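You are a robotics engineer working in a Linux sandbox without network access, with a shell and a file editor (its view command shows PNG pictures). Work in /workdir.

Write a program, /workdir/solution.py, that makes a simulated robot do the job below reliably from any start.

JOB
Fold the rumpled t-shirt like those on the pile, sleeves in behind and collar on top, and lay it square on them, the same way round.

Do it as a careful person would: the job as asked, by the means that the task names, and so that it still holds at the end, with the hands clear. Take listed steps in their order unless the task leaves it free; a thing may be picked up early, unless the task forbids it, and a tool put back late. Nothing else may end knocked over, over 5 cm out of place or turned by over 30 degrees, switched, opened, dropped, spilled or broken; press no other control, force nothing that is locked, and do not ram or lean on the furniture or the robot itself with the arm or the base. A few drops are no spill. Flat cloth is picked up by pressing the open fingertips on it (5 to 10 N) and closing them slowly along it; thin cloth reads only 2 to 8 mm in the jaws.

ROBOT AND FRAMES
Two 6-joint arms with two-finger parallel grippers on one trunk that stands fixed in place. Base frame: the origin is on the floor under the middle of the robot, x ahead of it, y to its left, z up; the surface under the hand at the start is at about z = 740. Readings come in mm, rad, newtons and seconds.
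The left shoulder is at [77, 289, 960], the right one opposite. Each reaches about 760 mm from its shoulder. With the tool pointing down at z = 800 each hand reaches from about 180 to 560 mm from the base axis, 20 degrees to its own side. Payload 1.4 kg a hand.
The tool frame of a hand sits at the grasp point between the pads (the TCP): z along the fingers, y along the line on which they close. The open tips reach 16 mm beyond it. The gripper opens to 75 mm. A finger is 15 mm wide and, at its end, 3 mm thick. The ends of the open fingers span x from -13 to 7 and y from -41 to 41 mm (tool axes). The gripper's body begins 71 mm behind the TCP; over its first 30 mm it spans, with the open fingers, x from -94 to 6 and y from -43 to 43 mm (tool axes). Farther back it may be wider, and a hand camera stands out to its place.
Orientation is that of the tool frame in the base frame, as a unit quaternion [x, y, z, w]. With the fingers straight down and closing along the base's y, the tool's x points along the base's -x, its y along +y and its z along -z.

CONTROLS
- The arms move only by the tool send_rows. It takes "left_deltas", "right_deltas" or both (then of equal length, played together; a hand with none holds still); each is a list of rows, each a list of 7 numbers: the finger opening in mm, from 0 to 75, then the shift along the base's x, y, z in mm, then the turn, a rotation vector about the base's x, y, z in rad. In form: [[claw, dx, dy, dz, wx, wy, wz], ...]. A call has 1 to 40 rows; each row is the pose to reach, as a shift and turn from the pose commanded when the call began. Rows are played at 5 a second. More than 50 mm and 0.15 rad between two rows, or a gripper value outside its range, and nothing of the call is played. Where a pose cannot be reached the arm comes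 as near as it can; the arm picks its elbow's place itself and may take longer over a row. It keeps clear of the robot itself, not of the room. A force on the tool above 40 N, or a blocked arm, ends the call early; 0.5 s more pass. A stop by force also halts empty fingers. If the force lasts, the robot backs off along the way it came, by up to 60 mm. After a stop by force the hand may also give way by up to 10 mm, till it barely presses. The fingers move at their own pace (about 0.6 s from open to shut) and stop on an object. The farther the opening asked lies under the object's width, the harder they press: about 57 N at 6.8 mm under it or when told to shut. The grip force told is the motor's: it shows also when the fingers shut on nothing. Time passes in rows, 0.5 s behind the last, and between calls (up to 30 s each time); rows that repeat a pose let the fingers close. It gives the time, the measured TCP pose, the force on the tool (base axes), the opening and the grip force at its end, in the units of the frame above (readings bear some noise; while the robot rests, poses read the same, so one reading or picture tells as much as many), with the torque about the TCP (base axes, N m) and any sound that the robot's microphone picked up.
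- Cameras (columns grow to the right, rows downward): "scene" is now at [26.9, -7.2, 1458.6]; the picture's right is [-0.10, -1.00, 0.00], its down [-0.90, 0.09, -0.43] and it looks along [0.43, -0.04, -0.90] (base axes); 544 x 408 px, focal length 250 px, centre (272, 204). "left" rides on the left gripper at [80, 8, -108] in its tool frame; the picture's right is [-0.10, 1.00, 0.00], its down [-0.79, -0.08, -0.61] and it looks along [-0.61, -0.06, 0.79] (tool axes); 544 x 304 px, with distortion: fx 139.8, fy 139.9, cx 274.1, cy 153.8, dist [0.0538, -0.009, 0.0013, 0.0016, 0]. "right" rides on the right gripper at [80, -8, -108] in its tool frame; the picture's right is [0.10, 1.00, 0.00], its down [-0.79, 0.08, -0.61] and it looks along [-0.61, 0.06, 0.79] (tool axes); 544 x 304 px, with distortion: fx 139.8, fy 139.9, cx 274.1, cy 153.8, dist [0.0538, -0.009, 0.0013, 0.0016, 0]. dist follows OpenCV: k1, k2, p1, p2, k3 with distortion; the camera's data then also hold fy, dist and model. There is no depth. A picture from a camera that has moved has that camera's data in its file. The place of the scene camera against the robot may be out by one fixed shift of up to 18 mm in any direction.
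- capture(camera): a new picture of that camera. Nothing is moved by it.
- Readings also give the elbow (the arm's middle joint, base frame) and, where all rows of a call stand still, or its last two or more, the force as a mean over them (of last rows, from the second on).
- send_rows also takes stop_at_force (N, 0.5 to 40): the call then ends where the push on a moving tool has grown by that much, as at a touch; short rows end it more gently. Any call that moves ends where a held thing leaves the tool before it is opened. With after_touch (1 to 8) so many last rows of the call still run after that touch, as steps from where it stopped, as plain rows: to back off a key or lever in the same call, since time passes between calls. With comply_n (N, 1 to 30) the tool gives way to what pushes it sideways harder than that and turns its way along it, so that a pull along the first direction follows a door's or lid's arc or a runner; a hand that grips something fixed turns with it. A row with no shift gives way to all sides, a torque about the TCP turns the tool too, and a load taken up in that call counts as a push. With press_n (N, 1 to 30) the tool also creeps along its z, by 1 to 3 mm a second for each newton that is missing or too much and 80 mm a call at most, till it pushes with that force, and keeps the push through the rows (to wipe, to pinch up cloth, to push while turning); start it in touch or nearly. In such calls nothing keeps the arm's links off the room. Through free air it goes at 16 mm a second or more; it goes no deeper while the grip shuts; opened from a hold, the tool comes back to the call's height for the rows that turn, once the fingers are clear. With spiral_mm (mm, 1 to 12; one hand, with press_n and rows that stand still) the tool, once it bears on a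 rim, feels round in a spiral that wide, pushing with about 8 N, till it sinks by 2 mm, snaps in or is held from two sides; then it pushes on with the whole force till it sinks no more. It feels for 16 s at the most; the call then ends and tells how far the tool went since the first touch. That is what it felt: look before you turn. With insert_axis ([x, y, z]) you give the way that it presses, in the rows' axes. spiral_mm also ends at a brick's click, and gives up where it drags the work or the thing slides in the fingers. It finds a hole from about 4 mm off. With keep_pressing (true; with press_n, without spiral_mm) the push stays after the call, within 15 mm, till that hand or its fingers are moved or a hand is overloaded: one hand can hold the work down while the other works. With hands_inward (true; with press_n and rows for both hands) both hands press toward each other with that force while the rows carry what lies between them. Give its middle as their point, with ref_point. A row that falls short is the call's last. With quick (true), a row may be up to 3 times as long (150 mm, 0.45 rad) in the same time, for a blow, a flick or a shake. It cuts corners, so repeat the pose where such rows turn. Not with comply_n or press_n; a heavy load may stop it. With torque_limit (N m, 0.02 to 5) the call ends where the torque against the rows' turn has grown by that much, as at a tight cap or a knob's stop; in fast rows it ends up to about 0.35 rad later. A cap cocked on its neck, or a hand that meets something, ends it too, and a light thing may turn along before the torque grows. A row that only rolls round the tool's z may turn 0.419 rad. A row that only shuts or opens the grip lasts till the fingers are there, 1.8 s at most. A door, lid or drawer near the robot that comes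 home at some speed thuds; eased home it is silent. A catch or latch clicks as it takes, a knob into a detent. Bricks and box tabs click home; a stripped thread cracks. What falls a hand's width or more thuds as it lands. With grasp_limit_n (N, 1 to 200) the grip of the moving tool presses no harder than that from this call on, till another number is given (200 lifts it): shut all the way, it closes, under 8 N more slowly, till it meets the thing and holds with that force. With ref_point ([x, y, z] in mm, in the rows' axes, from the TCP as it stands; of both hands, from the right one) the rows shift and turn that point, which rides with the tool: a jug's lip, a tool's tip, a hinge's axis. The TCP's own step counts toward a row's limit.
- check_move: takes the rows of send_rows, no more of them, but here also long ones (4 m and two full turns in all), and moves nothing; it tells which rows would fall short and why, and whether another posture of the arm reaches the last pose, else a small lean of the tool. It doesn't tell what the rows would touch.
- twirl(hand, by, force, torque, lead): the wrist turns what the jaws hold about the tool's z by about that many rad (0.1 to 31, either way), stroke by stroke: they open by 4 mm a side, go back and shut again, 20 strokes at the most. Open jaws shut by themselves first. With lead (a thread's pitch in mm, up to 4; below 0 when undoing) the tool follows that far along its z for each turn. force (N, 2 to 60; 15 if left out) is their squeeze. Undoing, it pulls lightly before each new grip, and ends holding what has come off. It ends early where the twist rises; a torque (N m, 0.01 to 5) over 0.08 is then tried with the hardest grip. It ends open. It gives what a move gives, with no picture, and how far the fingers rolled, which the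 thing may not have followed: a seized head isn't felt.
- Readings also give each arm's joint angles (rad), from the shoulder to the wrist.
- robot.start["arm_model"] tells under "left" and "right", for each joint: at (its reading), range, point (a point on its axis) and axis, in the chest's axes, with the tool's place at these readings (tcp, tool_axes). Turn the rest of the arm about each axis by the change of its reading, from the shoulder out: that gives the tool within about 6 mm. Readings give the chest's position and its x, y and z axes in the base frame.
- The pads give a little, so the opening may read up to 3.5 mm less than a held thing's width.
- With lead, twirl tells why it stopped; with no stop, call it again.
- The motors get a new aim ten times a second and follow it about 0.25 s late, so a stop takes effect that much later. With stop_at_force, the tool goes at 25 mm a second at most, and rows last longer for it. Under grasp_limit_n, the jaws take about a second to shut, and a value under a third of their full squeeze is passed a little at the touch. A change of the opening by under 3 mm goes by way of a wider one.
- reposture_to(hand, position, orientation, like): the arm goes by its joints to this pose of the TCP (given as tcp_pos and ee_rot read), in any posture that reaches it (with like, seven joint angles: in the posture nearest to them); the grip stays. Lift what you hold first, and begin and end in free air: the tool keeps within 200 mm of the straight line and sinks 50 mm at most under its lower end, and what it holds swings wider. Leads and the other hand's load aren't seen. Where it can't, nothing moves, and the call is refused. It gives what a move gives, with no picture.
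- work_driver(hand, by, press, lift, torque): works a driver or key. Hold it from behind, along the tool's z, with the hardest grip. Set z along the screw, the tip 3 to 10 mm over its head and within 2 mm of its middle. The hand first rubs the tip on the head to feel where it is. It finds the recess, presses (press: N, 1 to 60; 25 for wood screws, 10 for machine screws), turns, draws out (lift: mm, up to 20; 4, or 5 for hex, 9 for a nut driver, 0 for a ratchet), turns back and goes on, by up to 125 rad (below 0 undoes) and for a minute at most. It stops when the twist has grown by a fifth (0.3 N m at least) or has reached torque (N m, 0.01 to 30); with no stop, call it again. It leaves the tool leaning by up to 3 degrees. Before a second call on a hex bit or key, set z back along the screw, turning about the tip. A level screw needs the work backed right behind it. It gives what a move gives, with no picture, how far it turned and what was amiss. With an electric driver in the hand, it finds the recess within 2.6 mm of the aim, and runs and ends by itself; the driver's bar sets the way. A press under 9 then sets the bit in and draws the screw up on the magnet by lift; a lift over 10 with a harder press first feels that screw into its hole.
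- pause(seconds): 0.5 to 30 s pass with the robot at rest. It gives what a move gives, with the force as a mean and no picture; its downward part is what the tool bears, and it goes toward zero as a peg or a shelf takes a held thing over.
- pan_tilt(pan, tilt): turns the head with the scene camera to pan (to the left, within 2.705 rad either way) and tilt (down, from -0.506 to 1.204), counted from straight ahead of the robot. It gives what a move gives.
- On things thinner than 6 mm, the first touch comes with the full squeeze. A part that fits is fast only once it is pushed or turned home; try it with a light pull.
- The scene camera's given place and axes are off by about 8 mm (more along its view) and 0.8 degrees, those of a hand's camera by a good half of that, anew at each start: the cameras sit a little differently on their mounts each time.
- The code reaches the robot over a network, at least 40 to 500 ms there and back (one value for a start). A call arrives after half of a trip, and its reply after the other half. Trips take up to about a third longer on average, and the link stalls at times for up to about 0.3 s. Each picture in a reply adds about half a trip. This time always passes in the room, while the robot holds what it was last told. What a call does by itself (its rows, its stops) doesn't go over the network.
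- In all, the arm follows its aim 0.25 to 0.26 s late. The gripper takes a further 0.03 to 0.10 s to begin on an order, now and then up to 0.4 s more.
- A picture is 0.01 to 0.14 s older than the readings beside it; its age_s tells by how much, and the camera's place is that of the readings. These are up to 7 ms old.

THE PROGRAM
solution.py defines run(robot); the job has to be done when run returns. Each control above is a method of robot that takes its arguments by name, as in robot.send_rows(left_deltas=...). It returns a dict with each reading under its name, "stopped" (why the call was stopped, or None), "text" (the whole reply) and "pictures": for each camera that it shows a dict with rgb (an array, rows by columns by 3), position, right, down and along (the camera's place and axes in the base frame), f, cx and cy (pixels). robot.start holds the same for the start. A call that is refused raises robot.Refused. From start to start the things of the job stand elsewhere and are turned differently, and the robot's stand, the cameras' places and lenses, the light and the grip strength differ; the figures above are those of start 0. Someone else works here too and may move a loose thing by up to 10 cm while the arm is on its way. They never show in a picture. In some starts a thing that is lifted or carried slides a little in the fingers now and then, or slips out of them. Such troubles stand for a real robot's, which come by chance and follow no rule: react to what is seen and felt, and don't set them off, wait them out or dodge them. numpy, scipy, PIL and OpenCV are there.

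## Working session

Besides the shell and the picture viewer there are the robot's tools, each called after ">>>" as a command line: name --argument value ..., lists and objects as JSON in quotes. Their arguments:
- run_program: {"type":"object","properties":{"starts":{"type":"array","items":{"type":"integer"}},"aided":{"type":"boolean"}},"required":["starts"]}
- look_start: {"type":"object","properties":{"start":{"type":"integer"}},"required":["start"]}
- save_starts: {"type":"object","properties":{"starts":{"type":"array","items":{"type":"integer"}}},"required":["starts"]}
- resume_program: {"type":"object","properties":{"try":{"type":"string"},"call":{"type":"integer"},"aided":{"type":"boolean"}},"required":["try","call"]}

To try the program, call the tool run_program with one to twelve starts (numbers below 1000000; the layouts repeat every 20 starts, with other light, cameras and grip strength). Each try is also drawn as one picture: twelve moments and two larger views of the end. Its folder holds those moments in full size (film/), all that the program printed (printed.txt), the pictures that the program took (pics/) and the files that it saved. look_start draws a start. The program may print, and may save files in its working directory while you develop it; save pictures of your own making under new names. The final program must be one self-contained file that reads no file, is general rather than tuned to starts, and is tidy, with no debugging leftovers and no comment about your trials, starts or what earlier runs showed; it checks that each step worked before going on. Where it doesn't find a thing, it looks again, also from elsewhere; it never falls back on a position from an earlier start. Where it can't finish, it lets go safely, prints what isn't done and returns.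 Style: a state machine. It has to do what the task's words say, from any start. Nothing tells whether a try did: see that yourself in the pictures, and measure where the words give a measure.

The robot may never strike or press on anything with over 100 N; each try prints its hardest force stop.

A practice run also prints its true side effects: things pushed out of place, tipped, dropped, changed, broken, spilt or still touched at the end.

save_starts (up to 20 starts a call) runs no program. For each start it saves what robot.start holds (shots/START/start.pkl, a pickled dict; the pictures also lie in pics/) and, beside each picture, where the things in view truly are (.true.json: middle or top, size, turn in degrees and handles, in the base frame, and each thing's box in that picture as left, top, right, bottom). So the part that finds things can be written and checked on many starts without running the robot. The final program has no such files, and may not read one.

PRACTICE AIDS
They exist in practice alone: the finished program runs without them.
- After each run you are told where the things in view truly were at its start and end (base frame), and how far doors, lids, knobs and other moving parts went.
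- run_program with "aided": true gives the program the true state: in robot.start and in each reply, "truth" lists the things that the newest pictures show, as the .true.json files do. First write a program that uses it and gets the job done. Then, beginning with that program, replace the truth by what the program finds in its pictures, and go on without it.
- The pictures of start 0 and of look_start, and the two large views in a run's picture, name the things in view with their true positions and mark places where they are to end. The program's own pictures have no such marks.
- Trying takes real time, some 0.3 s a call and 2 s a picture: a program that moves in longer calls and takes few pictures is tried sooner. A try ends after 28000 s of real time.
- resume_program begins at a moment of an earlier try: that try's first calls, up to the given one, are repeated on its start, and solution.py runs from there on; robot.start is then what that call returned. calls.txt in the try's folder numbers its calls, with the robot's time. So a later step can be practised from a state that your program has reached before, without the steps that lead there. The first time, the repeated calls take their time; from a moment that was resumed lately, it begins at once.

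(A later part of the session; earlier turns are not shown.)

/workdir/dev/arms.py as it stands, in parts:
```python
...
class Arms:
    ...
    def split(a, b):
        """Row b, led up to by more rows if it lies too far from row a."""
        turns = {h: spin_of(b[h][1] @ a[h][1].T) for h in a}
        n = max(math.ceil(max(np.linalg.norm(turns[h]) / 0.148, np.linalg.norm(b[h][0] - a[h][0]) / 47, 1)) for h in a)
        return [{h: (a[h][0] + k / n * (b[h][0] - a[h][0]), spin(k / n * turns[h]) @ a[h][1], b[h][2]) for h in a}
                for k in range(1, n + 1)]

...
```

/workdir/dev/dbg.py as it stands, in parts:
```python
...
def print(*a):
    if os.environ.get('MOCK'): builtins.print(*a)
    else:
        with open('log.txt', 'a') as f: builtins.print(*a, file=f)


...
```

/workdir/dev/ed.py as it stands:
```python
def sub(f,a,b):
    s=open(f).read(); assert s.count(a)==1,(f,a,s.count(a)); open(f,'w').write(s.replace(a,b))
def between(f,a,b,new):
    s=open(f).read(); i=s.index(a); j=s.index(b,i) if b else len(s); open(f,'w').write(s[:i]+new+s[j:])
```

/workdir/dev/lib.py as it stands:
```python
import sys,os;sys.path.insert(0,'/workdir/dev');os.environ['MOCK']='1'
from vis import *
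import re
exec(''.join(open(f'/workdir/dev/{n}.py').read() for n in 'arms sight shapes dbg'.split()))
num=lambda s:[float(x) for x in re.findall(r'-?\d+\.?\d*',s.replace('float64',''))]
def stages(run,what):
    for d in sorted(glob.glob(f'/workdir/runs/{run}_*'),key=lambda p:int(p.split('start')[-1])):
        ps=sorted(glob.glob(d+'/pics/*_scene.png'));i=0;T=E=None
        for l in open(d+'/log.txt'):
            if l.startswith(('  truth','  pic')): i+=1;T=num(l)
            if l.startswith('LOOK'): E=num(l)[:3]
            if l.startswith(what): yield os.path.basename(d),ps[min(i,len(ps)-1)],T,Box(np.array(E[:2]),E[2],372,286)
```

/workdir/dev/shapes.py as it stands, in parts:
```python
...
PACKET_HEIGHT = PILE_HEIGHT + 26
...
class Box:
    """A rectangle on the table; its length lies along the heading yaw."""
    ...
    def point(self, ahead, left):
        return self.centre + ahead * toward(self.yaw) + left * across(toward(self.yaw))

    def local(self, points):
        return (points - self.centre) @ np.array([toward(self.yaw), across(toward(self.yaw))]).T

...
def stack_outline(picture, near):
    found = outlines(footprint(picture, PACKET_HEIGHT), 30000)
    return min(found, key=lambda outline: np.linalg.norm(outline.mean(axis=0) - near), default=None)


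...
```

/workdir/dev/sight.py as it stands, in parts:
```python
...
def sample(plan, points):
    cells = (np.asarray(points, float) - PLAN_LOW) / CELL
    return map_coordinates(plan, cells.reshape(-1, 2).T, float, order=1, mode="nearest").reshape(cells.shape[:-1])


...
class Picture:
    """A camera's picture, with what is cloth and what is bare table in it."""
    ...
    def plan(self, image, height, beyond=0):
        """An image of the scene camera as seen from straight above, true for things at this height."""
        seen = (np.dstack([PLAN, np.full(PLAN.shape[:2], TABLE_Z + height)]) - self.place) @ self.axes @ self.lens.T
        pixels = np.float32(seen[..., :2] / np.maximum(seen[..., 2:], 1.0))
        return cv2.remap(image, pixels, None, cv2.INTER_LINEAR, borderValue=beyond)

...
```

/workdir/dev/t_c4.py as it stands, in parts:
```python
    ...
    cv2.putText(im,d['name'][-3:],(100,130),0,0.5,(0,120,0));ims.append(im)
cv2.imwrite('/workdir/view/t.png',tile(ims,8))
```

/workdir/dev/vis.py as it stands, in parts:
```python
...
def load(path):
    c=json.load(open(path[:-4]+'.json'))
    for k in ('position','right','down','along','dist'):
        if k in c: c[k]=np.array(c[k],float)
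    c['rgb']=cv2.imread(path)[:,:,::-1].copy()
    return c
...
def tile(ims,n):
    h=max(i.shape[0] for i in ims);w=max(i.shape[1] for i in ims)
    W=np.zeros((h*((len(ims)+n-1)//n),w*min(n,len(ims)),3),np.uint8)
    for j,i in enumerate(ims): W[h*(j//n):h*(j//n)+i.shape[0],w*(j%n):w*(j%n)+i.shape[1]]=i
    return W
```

View /workdir/view/waist.png

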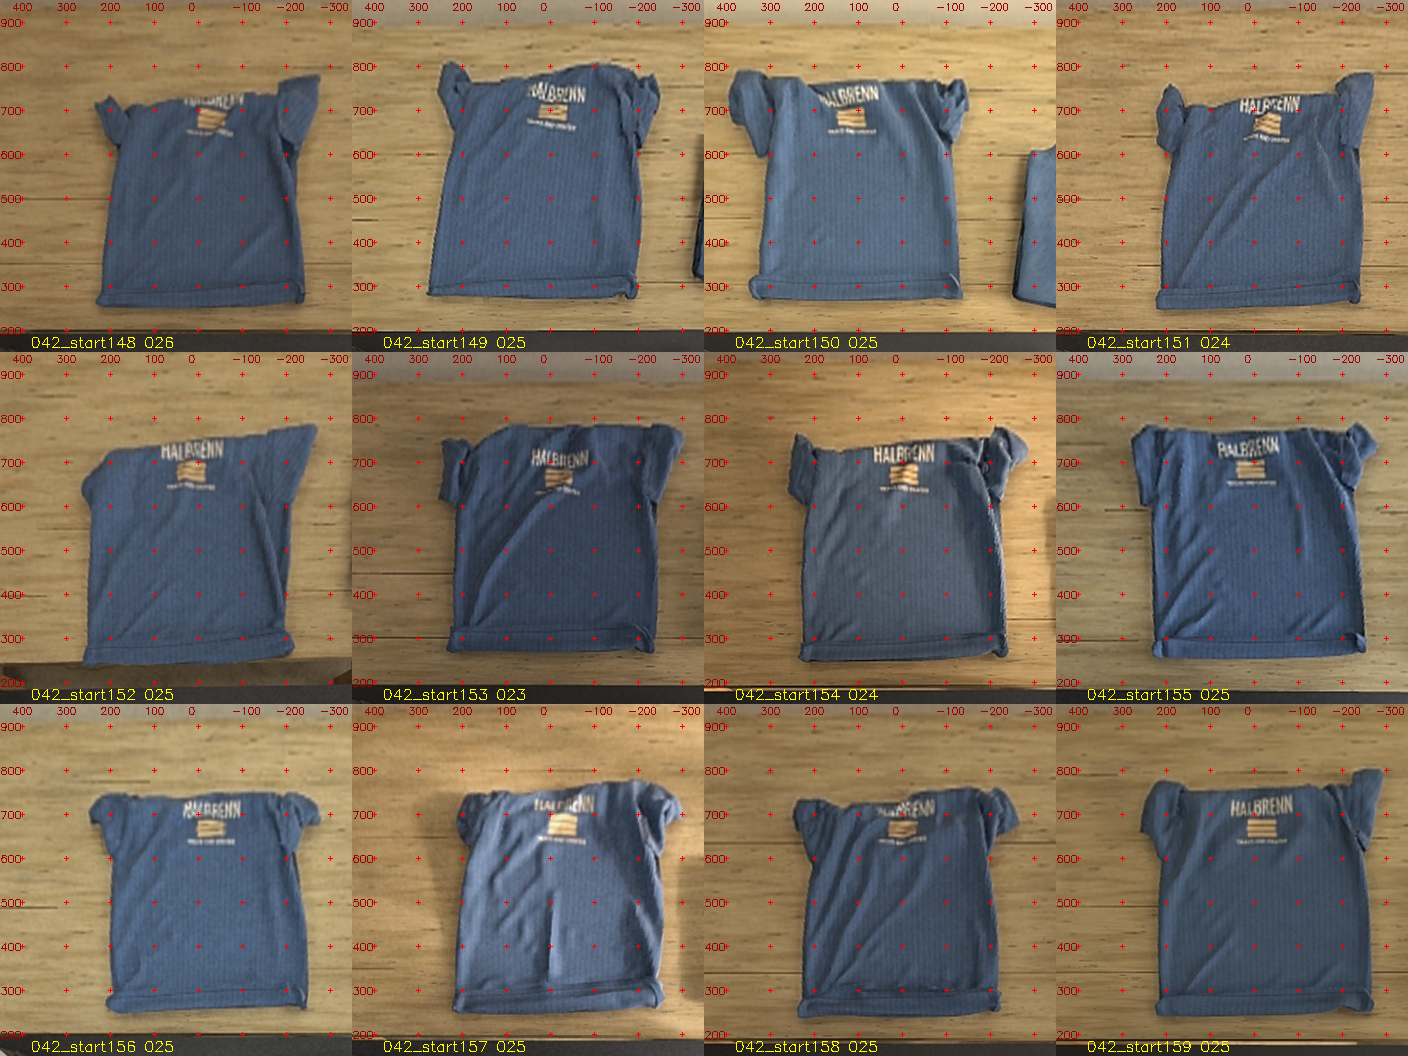

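View /workdir/view/halved.png

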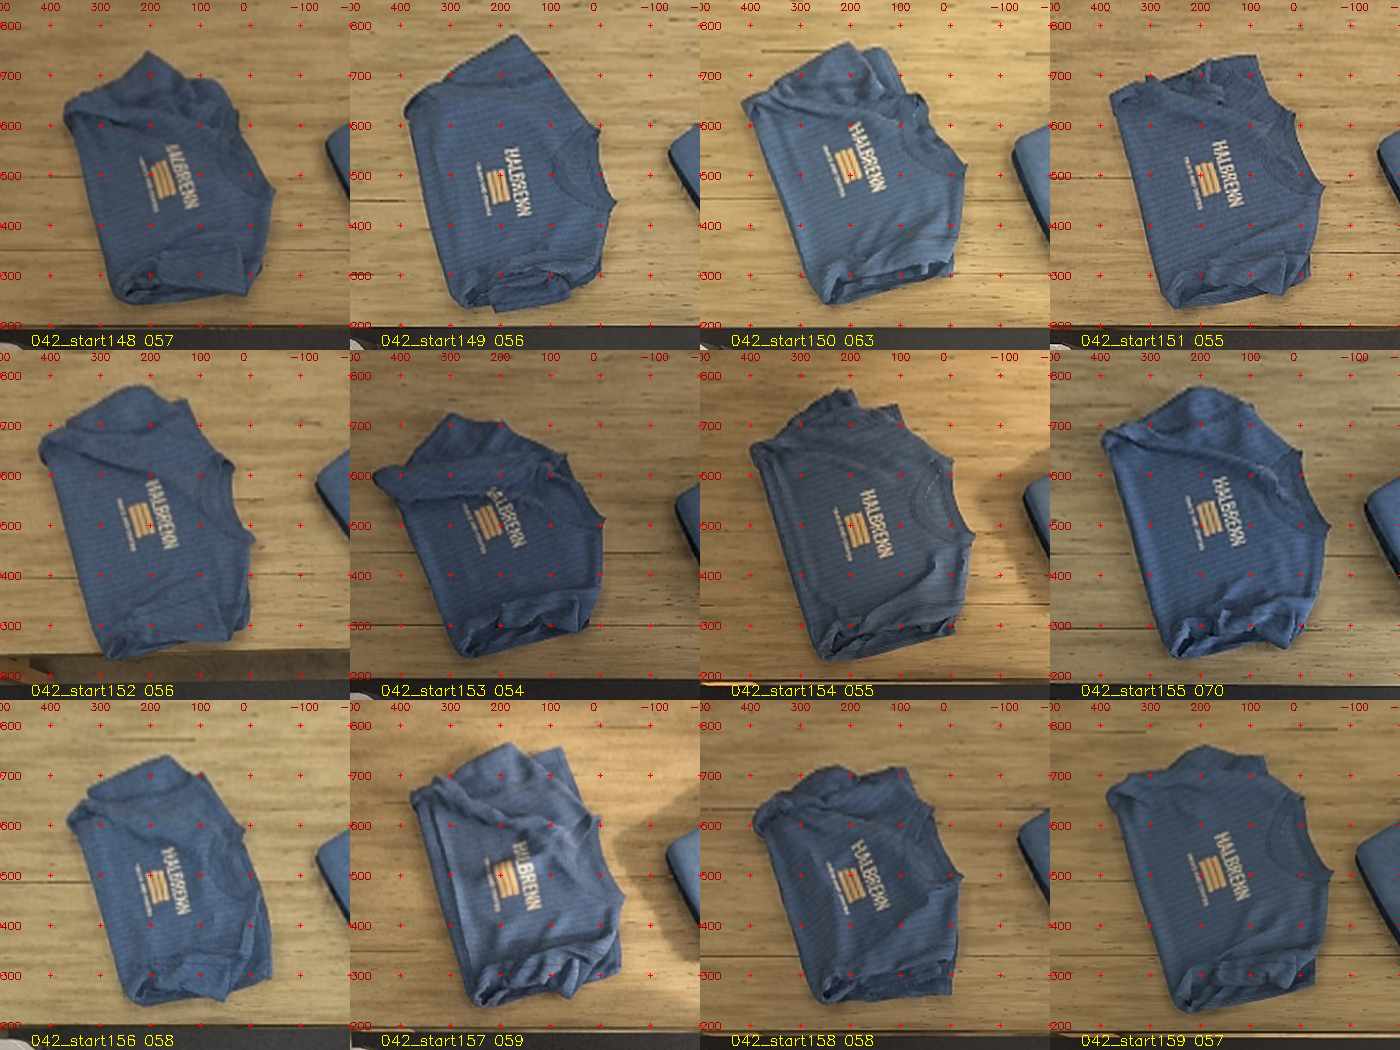

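```bash
cd /workdir; sed -n '/^waist/,/^halved/p' runs/042_start156/log.txt | cut -c1-230; cd dev; cat > t_hv.py <<'E'
from lib import *
ims=[]
for name,p,T,pile in stages(sys.argv[1],'LAY'):
    if name[-3:] in sys.argv[2].split(','):
        im=cv2.resize(cv2.imread(p)[90:340,90:400],None,fx=1.5,fy=1.5,interpolation=cv2.INTER_CUBIC);cv2.putText(im,name,(5,15),0,0.5,(0,255,255));ims.append(im)
cv2.imwrite('/workdir/view/t.png',tile(ims,4))
E
python3 t_hv.py 042 150,156,157,159
cat > t_pf.py <<'E'
import sys,re,glob,numpy as np
num=lambda s:[float(x) for x in re.findall(r'-?\d+\.?\d*',s.replace('float64',''))]
X=[]
for run in sys.argv[1:]:
  for d in sorted(glob.glob(f'/workdir/runs/{run}_*'),key=lambda p:int(p.split('start')[-1])):
    W=None;cl={};up={};off={};N=[]
    for l in open(d+'/log.txt'):
        if l.startswith('  truth'): T=num(l)
        if l.startswith('waist'): W=num(l);TW=T
        if W is None: continue
        if l.startswith('  reg'): off[l[6]]=np.array(num(l)[:4])
        if l.startswith('closed'): cl[l[7]]=num(l)[:2]+off[l[7]][2:]
        if l.startswith('up '): up[l[3]]=num(l)[9]
        if l.startswith('LAY'):
            n=num(l);a,b=np.array(n[:2]),np.array(n[3:5]);u=(a-b)/np.linalg.norm(a-b);N.append(int((T[12:14]-b)@[u[1],-u[0]]));taut=n[6]
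        if l.startswith('halved'):
            H=num(l);a=W[2];u=np.array([np.cos(a),np.sin(a)])
            if len(W)<9: break
            pl,pr=[(cl[h]-W[:2])@u for h in 'lr']
            print(d[-3:],'print',int(W[7]),'ahead',int(W[6]),'caught',int(pl),int(pr),'to print',int(W[7]-(pl+pr)/2),'width',int(W[4]+W[5]),'open',up['l'],up['r'],'neck',N,'taut',taut if N else 0,'pf',int(H[4]),'L',int(H[5]));X.append([W[7],W[6],pl,pr,W[4]+W[5],up['l'],up['r'],H[4],H[5]]);break
X=np.array(X);np.set_printoptions(precision=2,suppress=True)
print(np.corrcoef(np.column_stack([X,X[:,0]-X[:,2:4].mean(1)]).T)[7:9],X[:,7:].mean(0),X[:,7:].std(0))
E
python3 t_pf.py 037 041 042
```

```text
waist [255.8 -20. ] 0.04 0.9 {'left': 206.0, 'right': 222.0} 271 [410.5 -23.1]
  truth [[279, 222, 747], [277, -234, 747], [743, -219, 747], [708, 267, 742]] neck [625, -30, 742] top 785.0 corners [[719, -252, 749], [726, 250, 751], [257, 226, 753], [251, -235, 751]] centre [542.0, -10.0, 750.0]
  PILE [([455, -525, 769], -4.0), ([460, -538, 749], -6.0)]
  moved 0.0
  PILE [([455, -525, 769], -4.0), ([460, -538, 749], -6.0)]
  reg l [-2.3 -8.2] [ -5.  -13.4] 1.0
  PILE [([455, -525, 769], -4.0), ([460, -538, 749], -6.0)]
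  reg r [-1.4 -8.3] [ -9.6 -12.4] 1.0
press l [543 185 755] err [-5  0  3] F [ 1 -1  1] open 59.7 0.1
press r [ 552 -189  755] err [-11  -6  -7] F [0 0 1] open 59.7 0.0
closed l [540 178 741] err [0 0 0] F [ 3 -2  9] open 6.6 9.4
closed r [ 538 -191  742] err [0 0 0] F [-5  0  9] open 6.3 7.4
up l [543 185 775] err [ 1  0 -8] F [-1 -2 -2] open 3.3 59.8
up r [ 552 -189  775] err [  0   1 -10] F [ 7  3 -1] open 3.3 60.1
hang l [ 648  -61 1140] err [ -4   3 -11] F [-1  0  2] open 3.3 60.1
hang r [ 283 -190 1140] err [10  0  0] F [3 2 0] open 3.3 59.7
hang span 388.0554882891461
  truth [[706, 106, 742], [305, -24, 742], [309, 54, 755], [673, 244, 741]] neck [514, 40, 752] top 783.0 corners [[718, 106, 742], [610, 389, 761], [246, 256, 750], [307, -37, 742]] centre [480.0, 183.0, 752.0]
LAY a [629 362 757] [261 262 758] 388
hang l [ 648  -61 1140] err [ -4   3 -15] F [-7  3 -2] open 3.3 60.0
hang r [ 283 -190 1140] err [ 7 -1 -1] F [2 1 0] open 3.3 60.1
hang span 388.0554882891461
  truth [[708, 112, 742], [287, -32, 742], [300, 53, 754], [664, 220, 741]] neck [519, 32, 747] top 781.0 corners [[719, 114, 742], [620, 382, 751], [244, 256, 751], [287, -32, 742]] centre [480.0, 181.0, 750.0]
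LAY b [629 361 756] [261 262 758] 388
  GAP 17 [3 1 9] [631.9 358.5 827. ] [255. 266. 827.]
park l [ 230  560 1009] err [ 0  5 -7] F [1 3 1] open 73.3 0.0
park r [ 230 -560 1009] err [ 0  0 -6] F [-1  2 -2] open 73.6 0.1
  truth [[708, 112, 742], [288, -32, 742], [300, 53, 754], [665, 221, 741]] neck [518, 31, 746] top 782.0 corners [[719, 114, 742], [615, 383, 752], [236, 242, 768], [288, -32, 742]] centre [479.0, 180.0, 750.0]
  PILE [([455, -525, 769], -4.0), ([460, -538, 749], -6.0)]
LOOK [ 455.7 -527.3] -0.09 t 114.8
halved [440.5 305.2] -1.28 stray 0.7 print 126 collar [321.1  -1.6] 0 0
124 print 427 ahead 286 caught 292 274 to print 144 width 417 open 3.1 4.2 neck [332, 334] taut 370.0 pf 165 L 389
125 print 420 ahead 280 caught 285 271 to print 141 width 449 open 3.5 3.4 neck [335, 334] taut 399.0 pf 159 L 373
126 print 396 ahead 263 caught 266 254 to print 135 width 475 open 4.6 2.9 neck [333, 336] taut 430.0 pf 145 L 369
127 print 416 ahead 277 caught 283 268 to print 140 width 439 open 5.8 3.2 neck [286, 287] taut 385.0 pf 139 L 350
128 print 429 ahead 287 caught 302 276 to print 140 width 439 open 3.5 3.2 neck [324, 326] taut 391.0 pf 145 L 369
129 print 423 ahead 282 caught 288 274 to print 142 width 443 open 3.6 3.1 neck [305, 307] taut 399.0 pf 154 L 354
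130 print 409 ahead 272 caught 278 264 to print 137 width 450 open 3.0 3.0 neck [320, 332] taut 405.0 pf 149 L 364
131 print 424 ahead 283 caught 287 272 to print 143 width 452 open 3.7 3.1 neck [322, 321] taut 401.0 pf 148 L 375
132 print 424 ahead 283 caught 289 274 to print 142 width 458 open 3.1 2.9 neck [315, 321] taut 409.0 pf 148 L 372
133 print 419 ahead 280 caught 288 268 to print 141 width 473 open 4.2 3.1 neck [325, 326] taut 421.0 pf 160 L 388
134 print 415 ahead 277 caught 284 263 to print 141 width 448 open 3.1 3.5 neck [326, 315] taut 407.0 pf 152 L 362
135 print 414 ahead 276 caught 283 264 to print 140 width 471 open 3.3 3.3 neck [325, 333] taut 424.0 pf 152 L 378
136 print 437 ahead 290 caught 299 276 to print 148 width 455 open 3.3 3.0 neck [300, 323] taut 400.0 pf 151 L 367
137 print 424 ahead 281 caught 287 270 to print 145 width 469 open 2.9 3.6 neck [305, 313] taut 410.0 pf 146 L 364
138 print 404 ahead 267 caught 280 263 to print 132 width 436 open 3.6 3.0 neck [300, 314] taut 392.0 pf 146 L 362
139 print 405 ahead 268 caught 278 262 to print 134 width 432 open 3.7 3.1 neck [332, 334] taut 383.0 pf 149 L 365
140 print 411 ahead 272 caught 277 262 to print 140 width 445 open 3.4 3.1 neck [337, 336] taut 398.0 pf 161 L 376
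141 print 424 ahead 281 caught 289 272 to print 143 width 437 open 4.1 2.9 neck [313, 322] taut 391.0 pf 155 L 373
142 print 444 ahead 295 caught 304 282 to print 150 width 452 open 3.2 3.8 neck [312, 318] taut 401.0 pf 144 L 371
143 print 407 ahead 269 caught 276 258 to print 140 width 434 open 3.8 3.0 neck [329, 330] taut 392.0 pf 150 L 372
144 print 436 ahead 289 caught 296 279 to print 148 width 461 open 2.7 4.0 neck [312, 315] taut 400.0 pf 147 L 352
145 print 398 ahead 263 caught 269 251 to print 137 width 443 open 3.4 1.9 neck [335, 339] taut 403.0 pf 150 L 375
146 print 408 ahead 270 caught 274 261 to print 140 width 447 open 4.1 3.1 neck [329, 328] taut 403.0 pf 145 L 363
147 print 436 ahead 289 caught 293 280 to print 148 width 424 open 6.2 3.9 neck [292, 315] taut 373.0 pf 163 L 385
148 print 427 ahead 283 caught 289 272 to print 146 width 419 open 3.9 6.4 neck [308, 315] taut 371.0 pf 155 L 364
149 print 423 ahead 281 caught 289 270 to print 143 width 442 open 3.2 2.9 neck [328, 321] taut 399.0 pf 150 L 368
150 print 414 ahead 274 caught 286 265 to print 139 width 429 open 4.9 3.0 neck [318, 326] taut 382.0 pf 154 L 371
151 print 415 ahead 275 caught 287 266 to print 139 width 443 open 3.5 3.2 neck [308, 320] taut 403.0 pf 147 L 367
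152 print 438 ahead 291 caught 296 279 to print 150 width 455 open 3.6 3.2 neck [294, 303] taut 410.0 pf 153 L 359
153 print 396 ahead 261 caught 270 251 to print 135 width 459 open 3.0 3.0 neck [320, 321] taut 424.0 pf 159 L 369
154 print 421 ahead 279 caught 284 269 to print 144 width 451 open 4.2 3.2 neck [333, 331] taut 410.0 pf 156 L 374
155 print 429 ahead 285 caught 294 271 to print 145 width 470 open 3.2 3.2 neck [331, 339] taut 425.0 pf 161 L 386
156 print 410 ahead 271 caught 286 265 to print 134 width 428 open 3.3 3.3 neck [280, 289] taut 388.0 pf 126 L 321
157 print 423 ahead 280 caught 291 272 to print 141 width 459 open 3.4 2.9 neck [303, 308] taut 403.0 pf 140 L 360
158 print 425 ahead 282 caught 286 271 to print 146 width 422 open 3.7 2.2 neck [308, 316] taut 377.0 pf 143 L 355
159 print 423 ahead 280 caught 284 271 to print 145 width 474 open 3.7 3.3 neck [334, 335] taut 411.0 pf 154 L 380
[[0.14 0.16 0.02 0.07 0.04 0.08 0.21 1.   0.8  0.28]
 [0.11 0.14 0.02 0.04 0.22 0.11 0.02 0.8  1.   0.23]] [150.58 368.31] [ 7.55 12.33]
```

View /workdir/view/t.png

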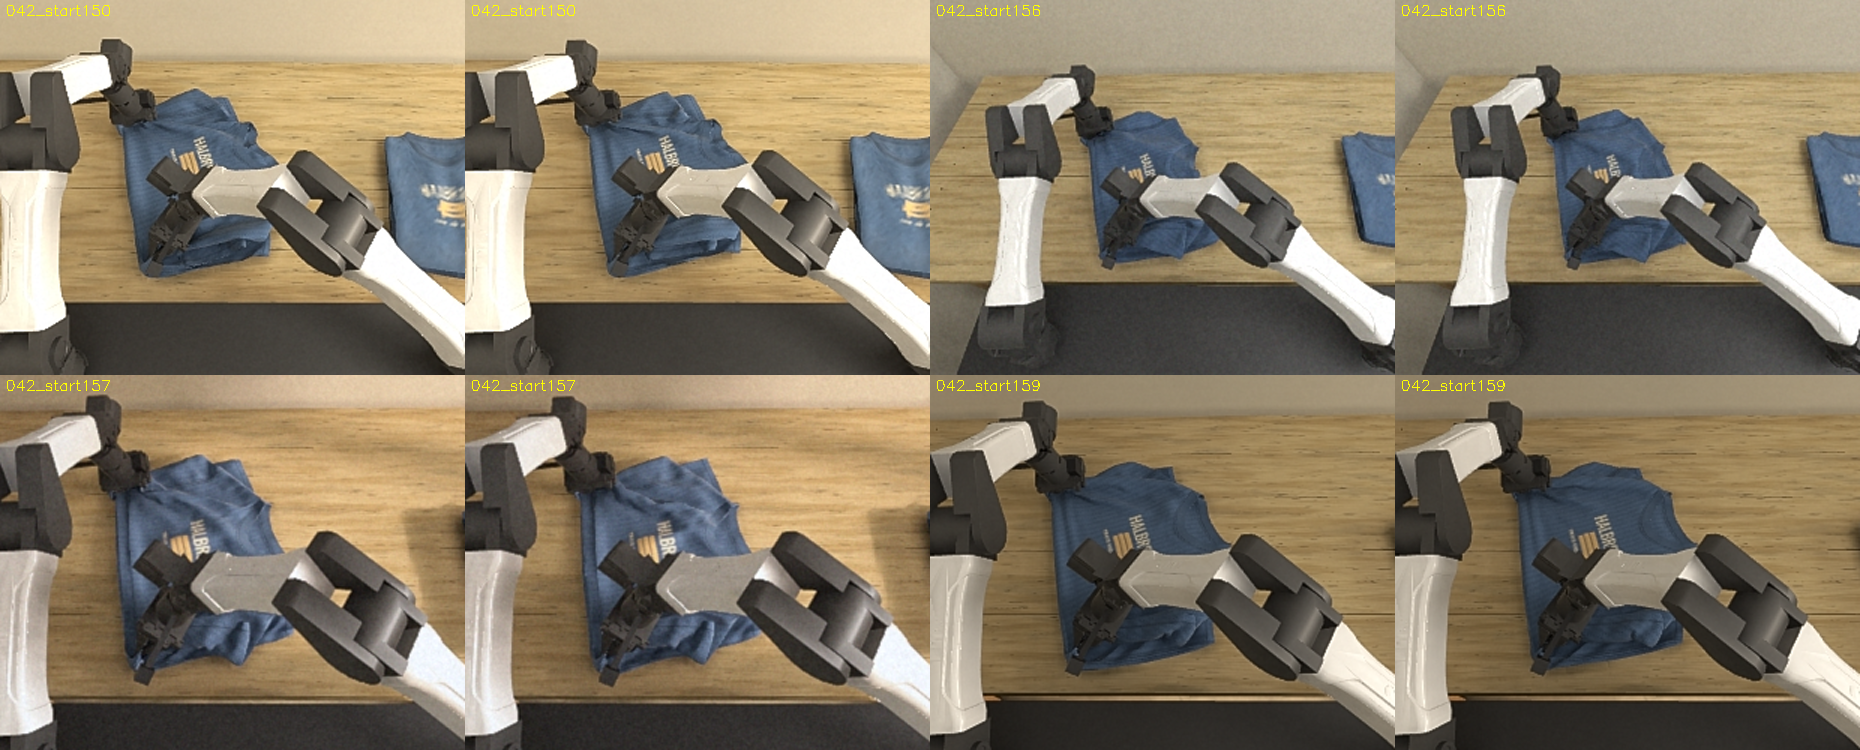

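```bash
cd /workdir/dev; cat > t_c6.py <<'E'
from lib import *
X=[]
for run in sys.argv[1:]:
  for d in sorted(glob.glob(f'/workdir/runs/{run}_*'),key=lambda p:int(p.split('start')[-1])):
    ps=sorted(glob.glob(d+'/pics/*_scene.png'));i=0
    for l in open(d+'/log.txt'):
        if l.startswith(('  truth','  pic')): i+=1;T=num(l)
        if l.startswith('LOOK'): E=num(l)[:3]
        if l.startswith('  PILE'): P=num(l)
        if l.startswith('halved'): H=num(l)
        if l.startswith(('PACKET','FINAL')):
            n=num(l);pile=Box(np.array(E[:2]),E[2],372,286);tp=Box(np.array(P[:2]),np.radians(P[3]),0,0)
            pic=Picture(load(ps[i]));edge=pile.local(stack_outline(pic,pile.centre))
            C=tp.local(np.reshape(T[16:28],(4,3))[:,:2]);c=lambda a,b:max(C,key=lambda p:a*p[0]+b*p[1])
            front=lambda y:edge[np.abs(edge[:,1]-y)<8,0].max(initial=0)
            ink=np.clip(-pic.plan(pic.tint,PACKET_HEIGHT)-0.15,0,1);m=np.array([n[7]-43,n[8]])
            A=np.arange(25,85,2.0);Y=np.arange(-70,71,4.0)
            def sharp(s): return np.var(np.mean([[sample(ink,np.array([pile.point(m[0]+a+s*y,m[1]+y) for a in A]))] for y in Y],axis=0))
            slope=max(np.arange(-0.3,0.31,0.03),key=sharp)
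            print(d[-3:],l[0],'ff',np.int_(c(-1,1)),'nf',np.int_(c(-1,-1)),'skew %4d'%(c(-1,1)[0]-c(-1,-1)[0]),'| pf',int(H[4]),'L',int(H[5]),'sh',int(n[7]),int(n[8]),'col',int(n[6]),'shoulder',int(n[9]),'tips',int(front(n[6]+72)-front(n[6]-72)),'slope %.2f'%slope,'b2',int(n[4]),'yawerr %.2f'%(pile.yaw-tp.yaw))
            if l[0]=='P': X.append([c(-1,1)[0]-c(-1,-1)[0],c(-1,1)[0],H[4],H[5],n[7],n[9]-n[7],slope,n[4]])
X=np.array(X);np.set_printoptions(precision=2);print('skew ff pf L sh shoulder slope b2\n',np.corrcoef(X.T)[:2]);np.save('/tmp/X6.npy',X)
for y,cols in((0,[5]),(0,[2,5]),(0,[2,5,6]),(1,[2,4]),(1,[2,4,5]),(1,[2,4,5,6])):
    A=np.column_stack([X[:,cols]-X[:,cols].mean(0),np.ones(len(X))]);w=np.linalg.lstsq(A,X[:,y],rcond=None)[0];print(y,cols,w,X[:,cols].mean(0),X[:,y].std().round(1),(X[:,y]-A@w).std().round(1))
E
python3 t_c6.py 041 042 | tail -47
```

```text
147 F ff [-219  109] nf [-196 -137] skew  -23 | pf 163 L 385 sh 4 -11 col 7 shoulder 164 tips -4 slope -0.27 b2 4 yawerr -0.01
148 P ff [-174  127] nf [-185 -118] skew   10 | pf 155 L 364 sh 26 -9 col -12 shoulder 152 tips -16 slope -0.12 b2 -7 yawerr -0.02
148 P ff [-206  127] nf [-194 -119] skew  -12 | pf 155 L 364 sh 9 -3 col 4 shoulder 142 tips -16 slope -0.15 b2 3 yawerr -0.02
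148 F ff [-207  129] nf [-193 -129] skew  -14 | pf 155 L 364 sh 7 -2 col 2 shoulder 142 tips -9 slope -0.12 b2 5 yawerr -0.02
149 P ff [-144  133] nf [-185  -97] skew   41 | pf 150 L 368 sh 24 10 col -14 shoulder 189 tips 22 slope 0.09 b2 -7 yawerr -0.01
149 P ff [-165  129] nf [-191  -99] skew   25 | pf 150 L 368 sh 9 10 col -6 shoulder 175 tips 17 slope 0.06 b2 -7 yawerr -0.01
149 F ff [-168  125] nf [-184 -124] skew   16 | pf 150 L 368 sh 5 8 col 4 shoulder 175 tips 26 slope 0.03 b2 -5 yawerr -0.01
150 P ff [-185  118] nf [-181 -137] skew   -4 | pf 154 L 372 sh 12 -21 col -34 shoulder 132 tips 0 slope 0.03 b2 0 yawerr 0.01
150 P ff [-211  112] nf [-168 -147] skew  -42 | pf 154 L 372 sh 7 -15 col -12 shoulder 123 tips -20 slope -0.06 b2 16 yawerr 0.01
150 P ff [-219  114] nf [-164 -146] skew  -54 | pf 154 L 372 sh 14 -16 col -12 shoulder 127 tips -24 slope -0.15 b2 2 yawerr 0.01
150 F ff [-219  115] nf [-159 -162] skew  -59 | pf 154 L 372 sh 11 -19 col -14 shoulder 127 tips -10 slope -0.12 b2 2 yawerr 0.01
151 P ff [-187  125] nf [-188 -115] skew    1 | pf 148 L 367 sh 12 8 col 16 shoulder 148 tips -17 slope -0.21 b2 -9 yawerr -0.02
151 P ff [-185  132] nf [-197 -112] skew   12 | pf 148 L 367 sh 4 1 col 0 shoulder 161 tips 2 slope -0.09 b2 -8 yawerr -0.02
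151 F ff [-185  132] nf [-192 -128] skew    7 | pf 148 L 367 sh 4 2 col 2 shoulder 161 tips 7 slope -0.09 b2 -7 yawerr -0.02
152 P ff [-176  125] nf [-162 -100] skew  -14 | pf 153 L 360 sh 24 17 col 20 shoulder 162 tips -20 slope -0.15 b2 -4 yawerr 0.00
152 P ff [-190  123] nf [-185  -94] skew   -5 | pf 153 L 360 sh 9 13 col 12 shoulder 151 tips -5 slope -0.15 b2 -6 yawerr 0.00
152 F ff [-190  125] nf [-179 -109] skew  -11 | pf 153 L 360 sh 7 14 col 8 shoulder 151 tips -3 slope -0.12 b2 -4 yawerr 0.00
153 P ff [-197  129] nf [-205 -127] skew    7 | pf 159 L 369 sh 0 -9 col -10 shoulder 143 tips -2 slope -0.09 b2 -9 yawerr -0.03
153 P ff [-182  140] nf [-183 -127] skew    1 | pf 159 L 369 sh 15 -5 col 2 shoulder 156 tips -9 slope -0.12 b2 -10 yawerr -0.03
153 F ff [-184  139] nf [-175 -145] skew   -8 | pf 159 L 369 sh 15 -4 col 4 shoulder 156 tips -5 slope -0.12 b2 -9 yawerr -0.03
154 P ff [-178  130] nf [-183 -108] skew    5 | pf 156 L 374 sh 12 -3 col -8 shoulder 161 tips 3 slope -0.12 b2 -7 yawerr -0.02
154 F ff [-178  131] nf [-187 -129] skew    8 | pf 156 L 374 sh 11 -3 col -8 shoulder 159 tips 4 slope -0.09 b2 -7 yawerr -0.02
155 P ff [-201  142] nf [-192 -123] skew   -9 | pf 161 L 385 sh 8 -7 col 16 shoulder 141 tips -21 slope -0.24 b2 11 yawerr -0.03
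155 P ff [-198  147] nf [-193 -118] skew   -5 | pf 161 L 385 sh 14 -11 col 2 shoulder 156 tips -10 slope -0.21 b2 0 yawerr -0.03
155 F ff [-199  148] nf [-189 -139] skew   -9 | pf 161 L 385 sh 12 -11 col 2 shoulder 156 tips -10 slope -0.15 b2 0 yawerr -0.03
156 P ff [-158  128] nf [-192 -106] skew   33 | pf 125 L 320 sh 2 2 col -28 shoulder 143 tips 23 slope 0.15 b2 -13 yawerr -0.03
156 P ff [-172  131] nf [-192 -109] skew   20 | pf 125 L 320 sh -3 6 col -8 shoulder 144 tips 11 slope 0.03 b2 -12 yawerr -0.03
156 F ff [-174  132] nf [-185 -122] skew   11 | pf 125 L 320 sh -4 8 col -4 shoulder 143 tips 18 slope 0.03 b2 -10 yawerr -0.03
157 P ff [-159  133] nf [-172 -118] skew   13 | pf 140 L 360 sh 24 -4 col -22 shoulder 166 tips -2 slope -0.03 b2 -5 yawerr -0.03
157 P ff [-185  129] nf [-183 -117] skew   -2 | pf 140 L 360 sh 8 1 col -2 shoulder 148 tips -10 slope -0.12 b2 -4 yawerr -0.03
157 F ff [-187  130] nf [-179 -135] skew   -8 | pf 140 L 360 sh 6 6 col 0 shoulder 148 tips -4 slope -0.09 b2 -2 yawerr -0.03
158 P ff [-150  131] nf [-195 -118] skew   44 | pf 143 L 355 sh 9 -12 col -14 shoulder 167 tips 16 slope 0.03 b2 -7 yawerr -0.03
158 P ff [-170  121] nf [-191 -121] skew   21 | pf 143 L 355 sh 4 -10 col 2 shoulder 159 tips 6 slope -0.00 b2 -7 yawerr -0.03
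158 F ff [-171  123] nf [-189 -133] skew   17 | pf 143 L 355 sh 2 -9 col -4 shoulder 158 tips 6 slope -0.03 b2 -7 yawerr -0.03
159 P ff [-210  136] nf [-181 -112] skew  -28 | pf 153 L 380 sh -1 -11 col 4 shoulder 143 tips -17 slope -0.21 b2 11 yawerr -0.00
159 P ff [-191  133] nf [-170 -112] skew  -21 | pf 153 L 380 sh 20 -14 col 10 shoulder 163 tips -12 slope -0.15 b2 -2 yawerr -0.00
159 P ff [-196  139] nf [-183 -110] skew  -13 | pf 153 L 380 sh 11 -15 col 10 shoulder 164 tips 1 slope -0.12 b2 -3 yawerr -0.00
159 F ff [-195  140] nf [-177 -125] skew  -18 | pf 153 L 380 sh 8 -15 col 0 shoulder 165 tips 0 slope -0.09 b2 -1 yawerr -0.00
skew ff pf L sh shoulder slope b2
 [[ 1.    0.85 -0.55 -0.53 -0.02  0.54  0.65 -0.65]
 [ 0.85  1.   -0.59 -0.55  0.39  0.43  0.64 -0.61]]
0 [5] [0.85 1.56] [144.82] 18.3 15.4
0 [2, 5] [-1.11  0.73  1.56] [150.22 144.82] 18.3 12.9
0 [2, 5, 6] [-0.55  0.63 81.93  1.56] [150.22 144.82  -0.1 ] 18.3 11.5
1 [2, 4] [  -1.45    0.99 -184.04] [150.22  11.37] 16.5 10.4
1 [2, 4, 5] [  -1.33    1.01    0.5  -184.04] [150.22  11.37 144.82] 16.5 8.6
1 [2, 4, 5, 6] [  -0.87    1.01    0.42   67.21 -184.04] [150.22  11.37 144.82  -0.1 ] 16.5 7.2
```

```bash
cd /workdir/dev; python3 - <<'E'
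from ed import *
s=open('t_c6.py').read()
s=s.replace("slope,n[4]])","slope,n[4],front(n[6]+72)-front(n[6]-72)])").replace("slope=max(np.arange(-0.3,0.31,0.03),key=sharp)","slope=np.random.rand()")
s=s.replace("((0,[5]),(0,[2,5]),(0,[2,5,6]),(1,[2,4]),(1,[2,4,5]),(1,[2,4,5,6]))","((0,[8]),(0,[8,5]),(0,[8,3]),(0,[8,3,5]),(0,[3,5]),(0,[8,2,5]),(0,[8,7]),(1,[2,4,8]),(1,[3,4,5,8]))")
open('t_c7.py','w').write(s)
E
python3 t_c7.py 041 042 | tail -13
cat > t_lag.py <<'E'
from lib import *
for d in sorted(glob.glob('/workdir/runs/03[2-9]_*')+glob.glob('/workdir/runs/040_*')):
    R=[]
    if not os.path.exists(d+'/log.txt'): continue
    for l in open(d+'/log.txt'):
        if l.startswith('  truth'): T=num(l)
        if l.startswith('  PILE'): P=num(l)
        if l.startswith('PACKET') and 'shoulder' in l:
            n=num(l);tp=Box(np.array(P[:2]),np.radians(P[3]),0,0)
            C=tp.local(np.reshape(T[16:28],(4,3))[:,:2]);c=lambda a,b:max(C,key=lambda p:a*p[0]+b*p[1])
            R.append((int(n[-1]),int(c(-1,1)[0]-c(-1,-1)[0]),int(n[9]-n[7]),int(tp.local(np.array(T[12:14]))[1])))
    if R and np.ptp([r[0] for r in R])>7: print(os.path.basename(d),'(lag,skew,shoulder,collar)',R)
E
python3 t_lag.py
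```

```text
159 F ff [-195  140] nf [-177 -125] skew  -18 | pf 153 L 380 sh 8 -15 col 0 shoulder 165 tips 0 slope 0.09 b2 -1 yawerr -0.00
skew ff pf L sh shoulder slope b2
 [[ 1.    0.85 -0.55 -0.53 -0.02  0.54 -0.02 -0.65  0.72]
 [ 0.85  1.   -0.59 -0.55  0.39  0.43 -0.08 -0.61  0.61]]
0 [8] [1.04 1.56] [-0.59] 18.3 12.6
0 [8, 5] [0.91 0.25 1.56] [ -0.59 144.82] 18.3 12.4
0 [8, 3] [ 0.89 -0.47  1.56] [ -0.59 367.47] 18.3 11.3
0 [8, 3, 5] [ 0.65 -0.53  0.39  1.56] [ -0.59 367.47 144.82] 18.3 10.8
0 [3, 5] [-0.73  0.82  1.56] [367.47 144.82] 18.3 12.3
0 [8, 2, 5] [ 0.68 -0.75  0.32  1.56] [ -0.59 150.22 144.82] 18.3 11.3
0 [8, 7] [ 0.77 -1.08  1.56] [-0.59 -4.59] 18.3 11.3
1 [2, 4, 8] [  -1.07    0.97    0.55 -184.04] [150.22  11.37  -0.59] 16.5 8.2
1 [3, 4, 5, 8] [  -0.69    0.99    0.35    0.39 -184.04] [367.47  11.37 144.82  -0.59] 16.5 7.7
033_start101 (lag,skew,shoulder,collar) [(10, -28, 159, 45), (19, -53, 166, 47), (36, -62, 151, 51)]
036_start123 (lag,skew,shoulder,collar) [(15, 25, 162, -44), (27, 12, 140, -37)]
037_start125 (lag,skew,shoulder,collar) [(15, -29, 148, 37), (15, -34, 154, 39), (20, -43, 155, 44), (25, -47, 148, 44), (25, -46, 143, 42)]
037_start128 (lag,skew,shoulder,collar) [(15, 2, 164, -2), (29, -19, 148, 9), (29, -10, 157, 13)]
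037_start132 (lag,skew,shoulder,collar) [(15, 16, 159, -17), (25, 5, 151, -11)]
038_start131 (lag,skew,shoulder,collar) [(15, 31, 157, -9), (23, -1, 156, -5)]
040_start131 (lag,skew,shoulder,collar) [(177, 5, 165, -10), (173, 2, 161, -5), (174, 16, 159, -6), (168, 9, 155, -5), (174, 4, 157, -5)]
```

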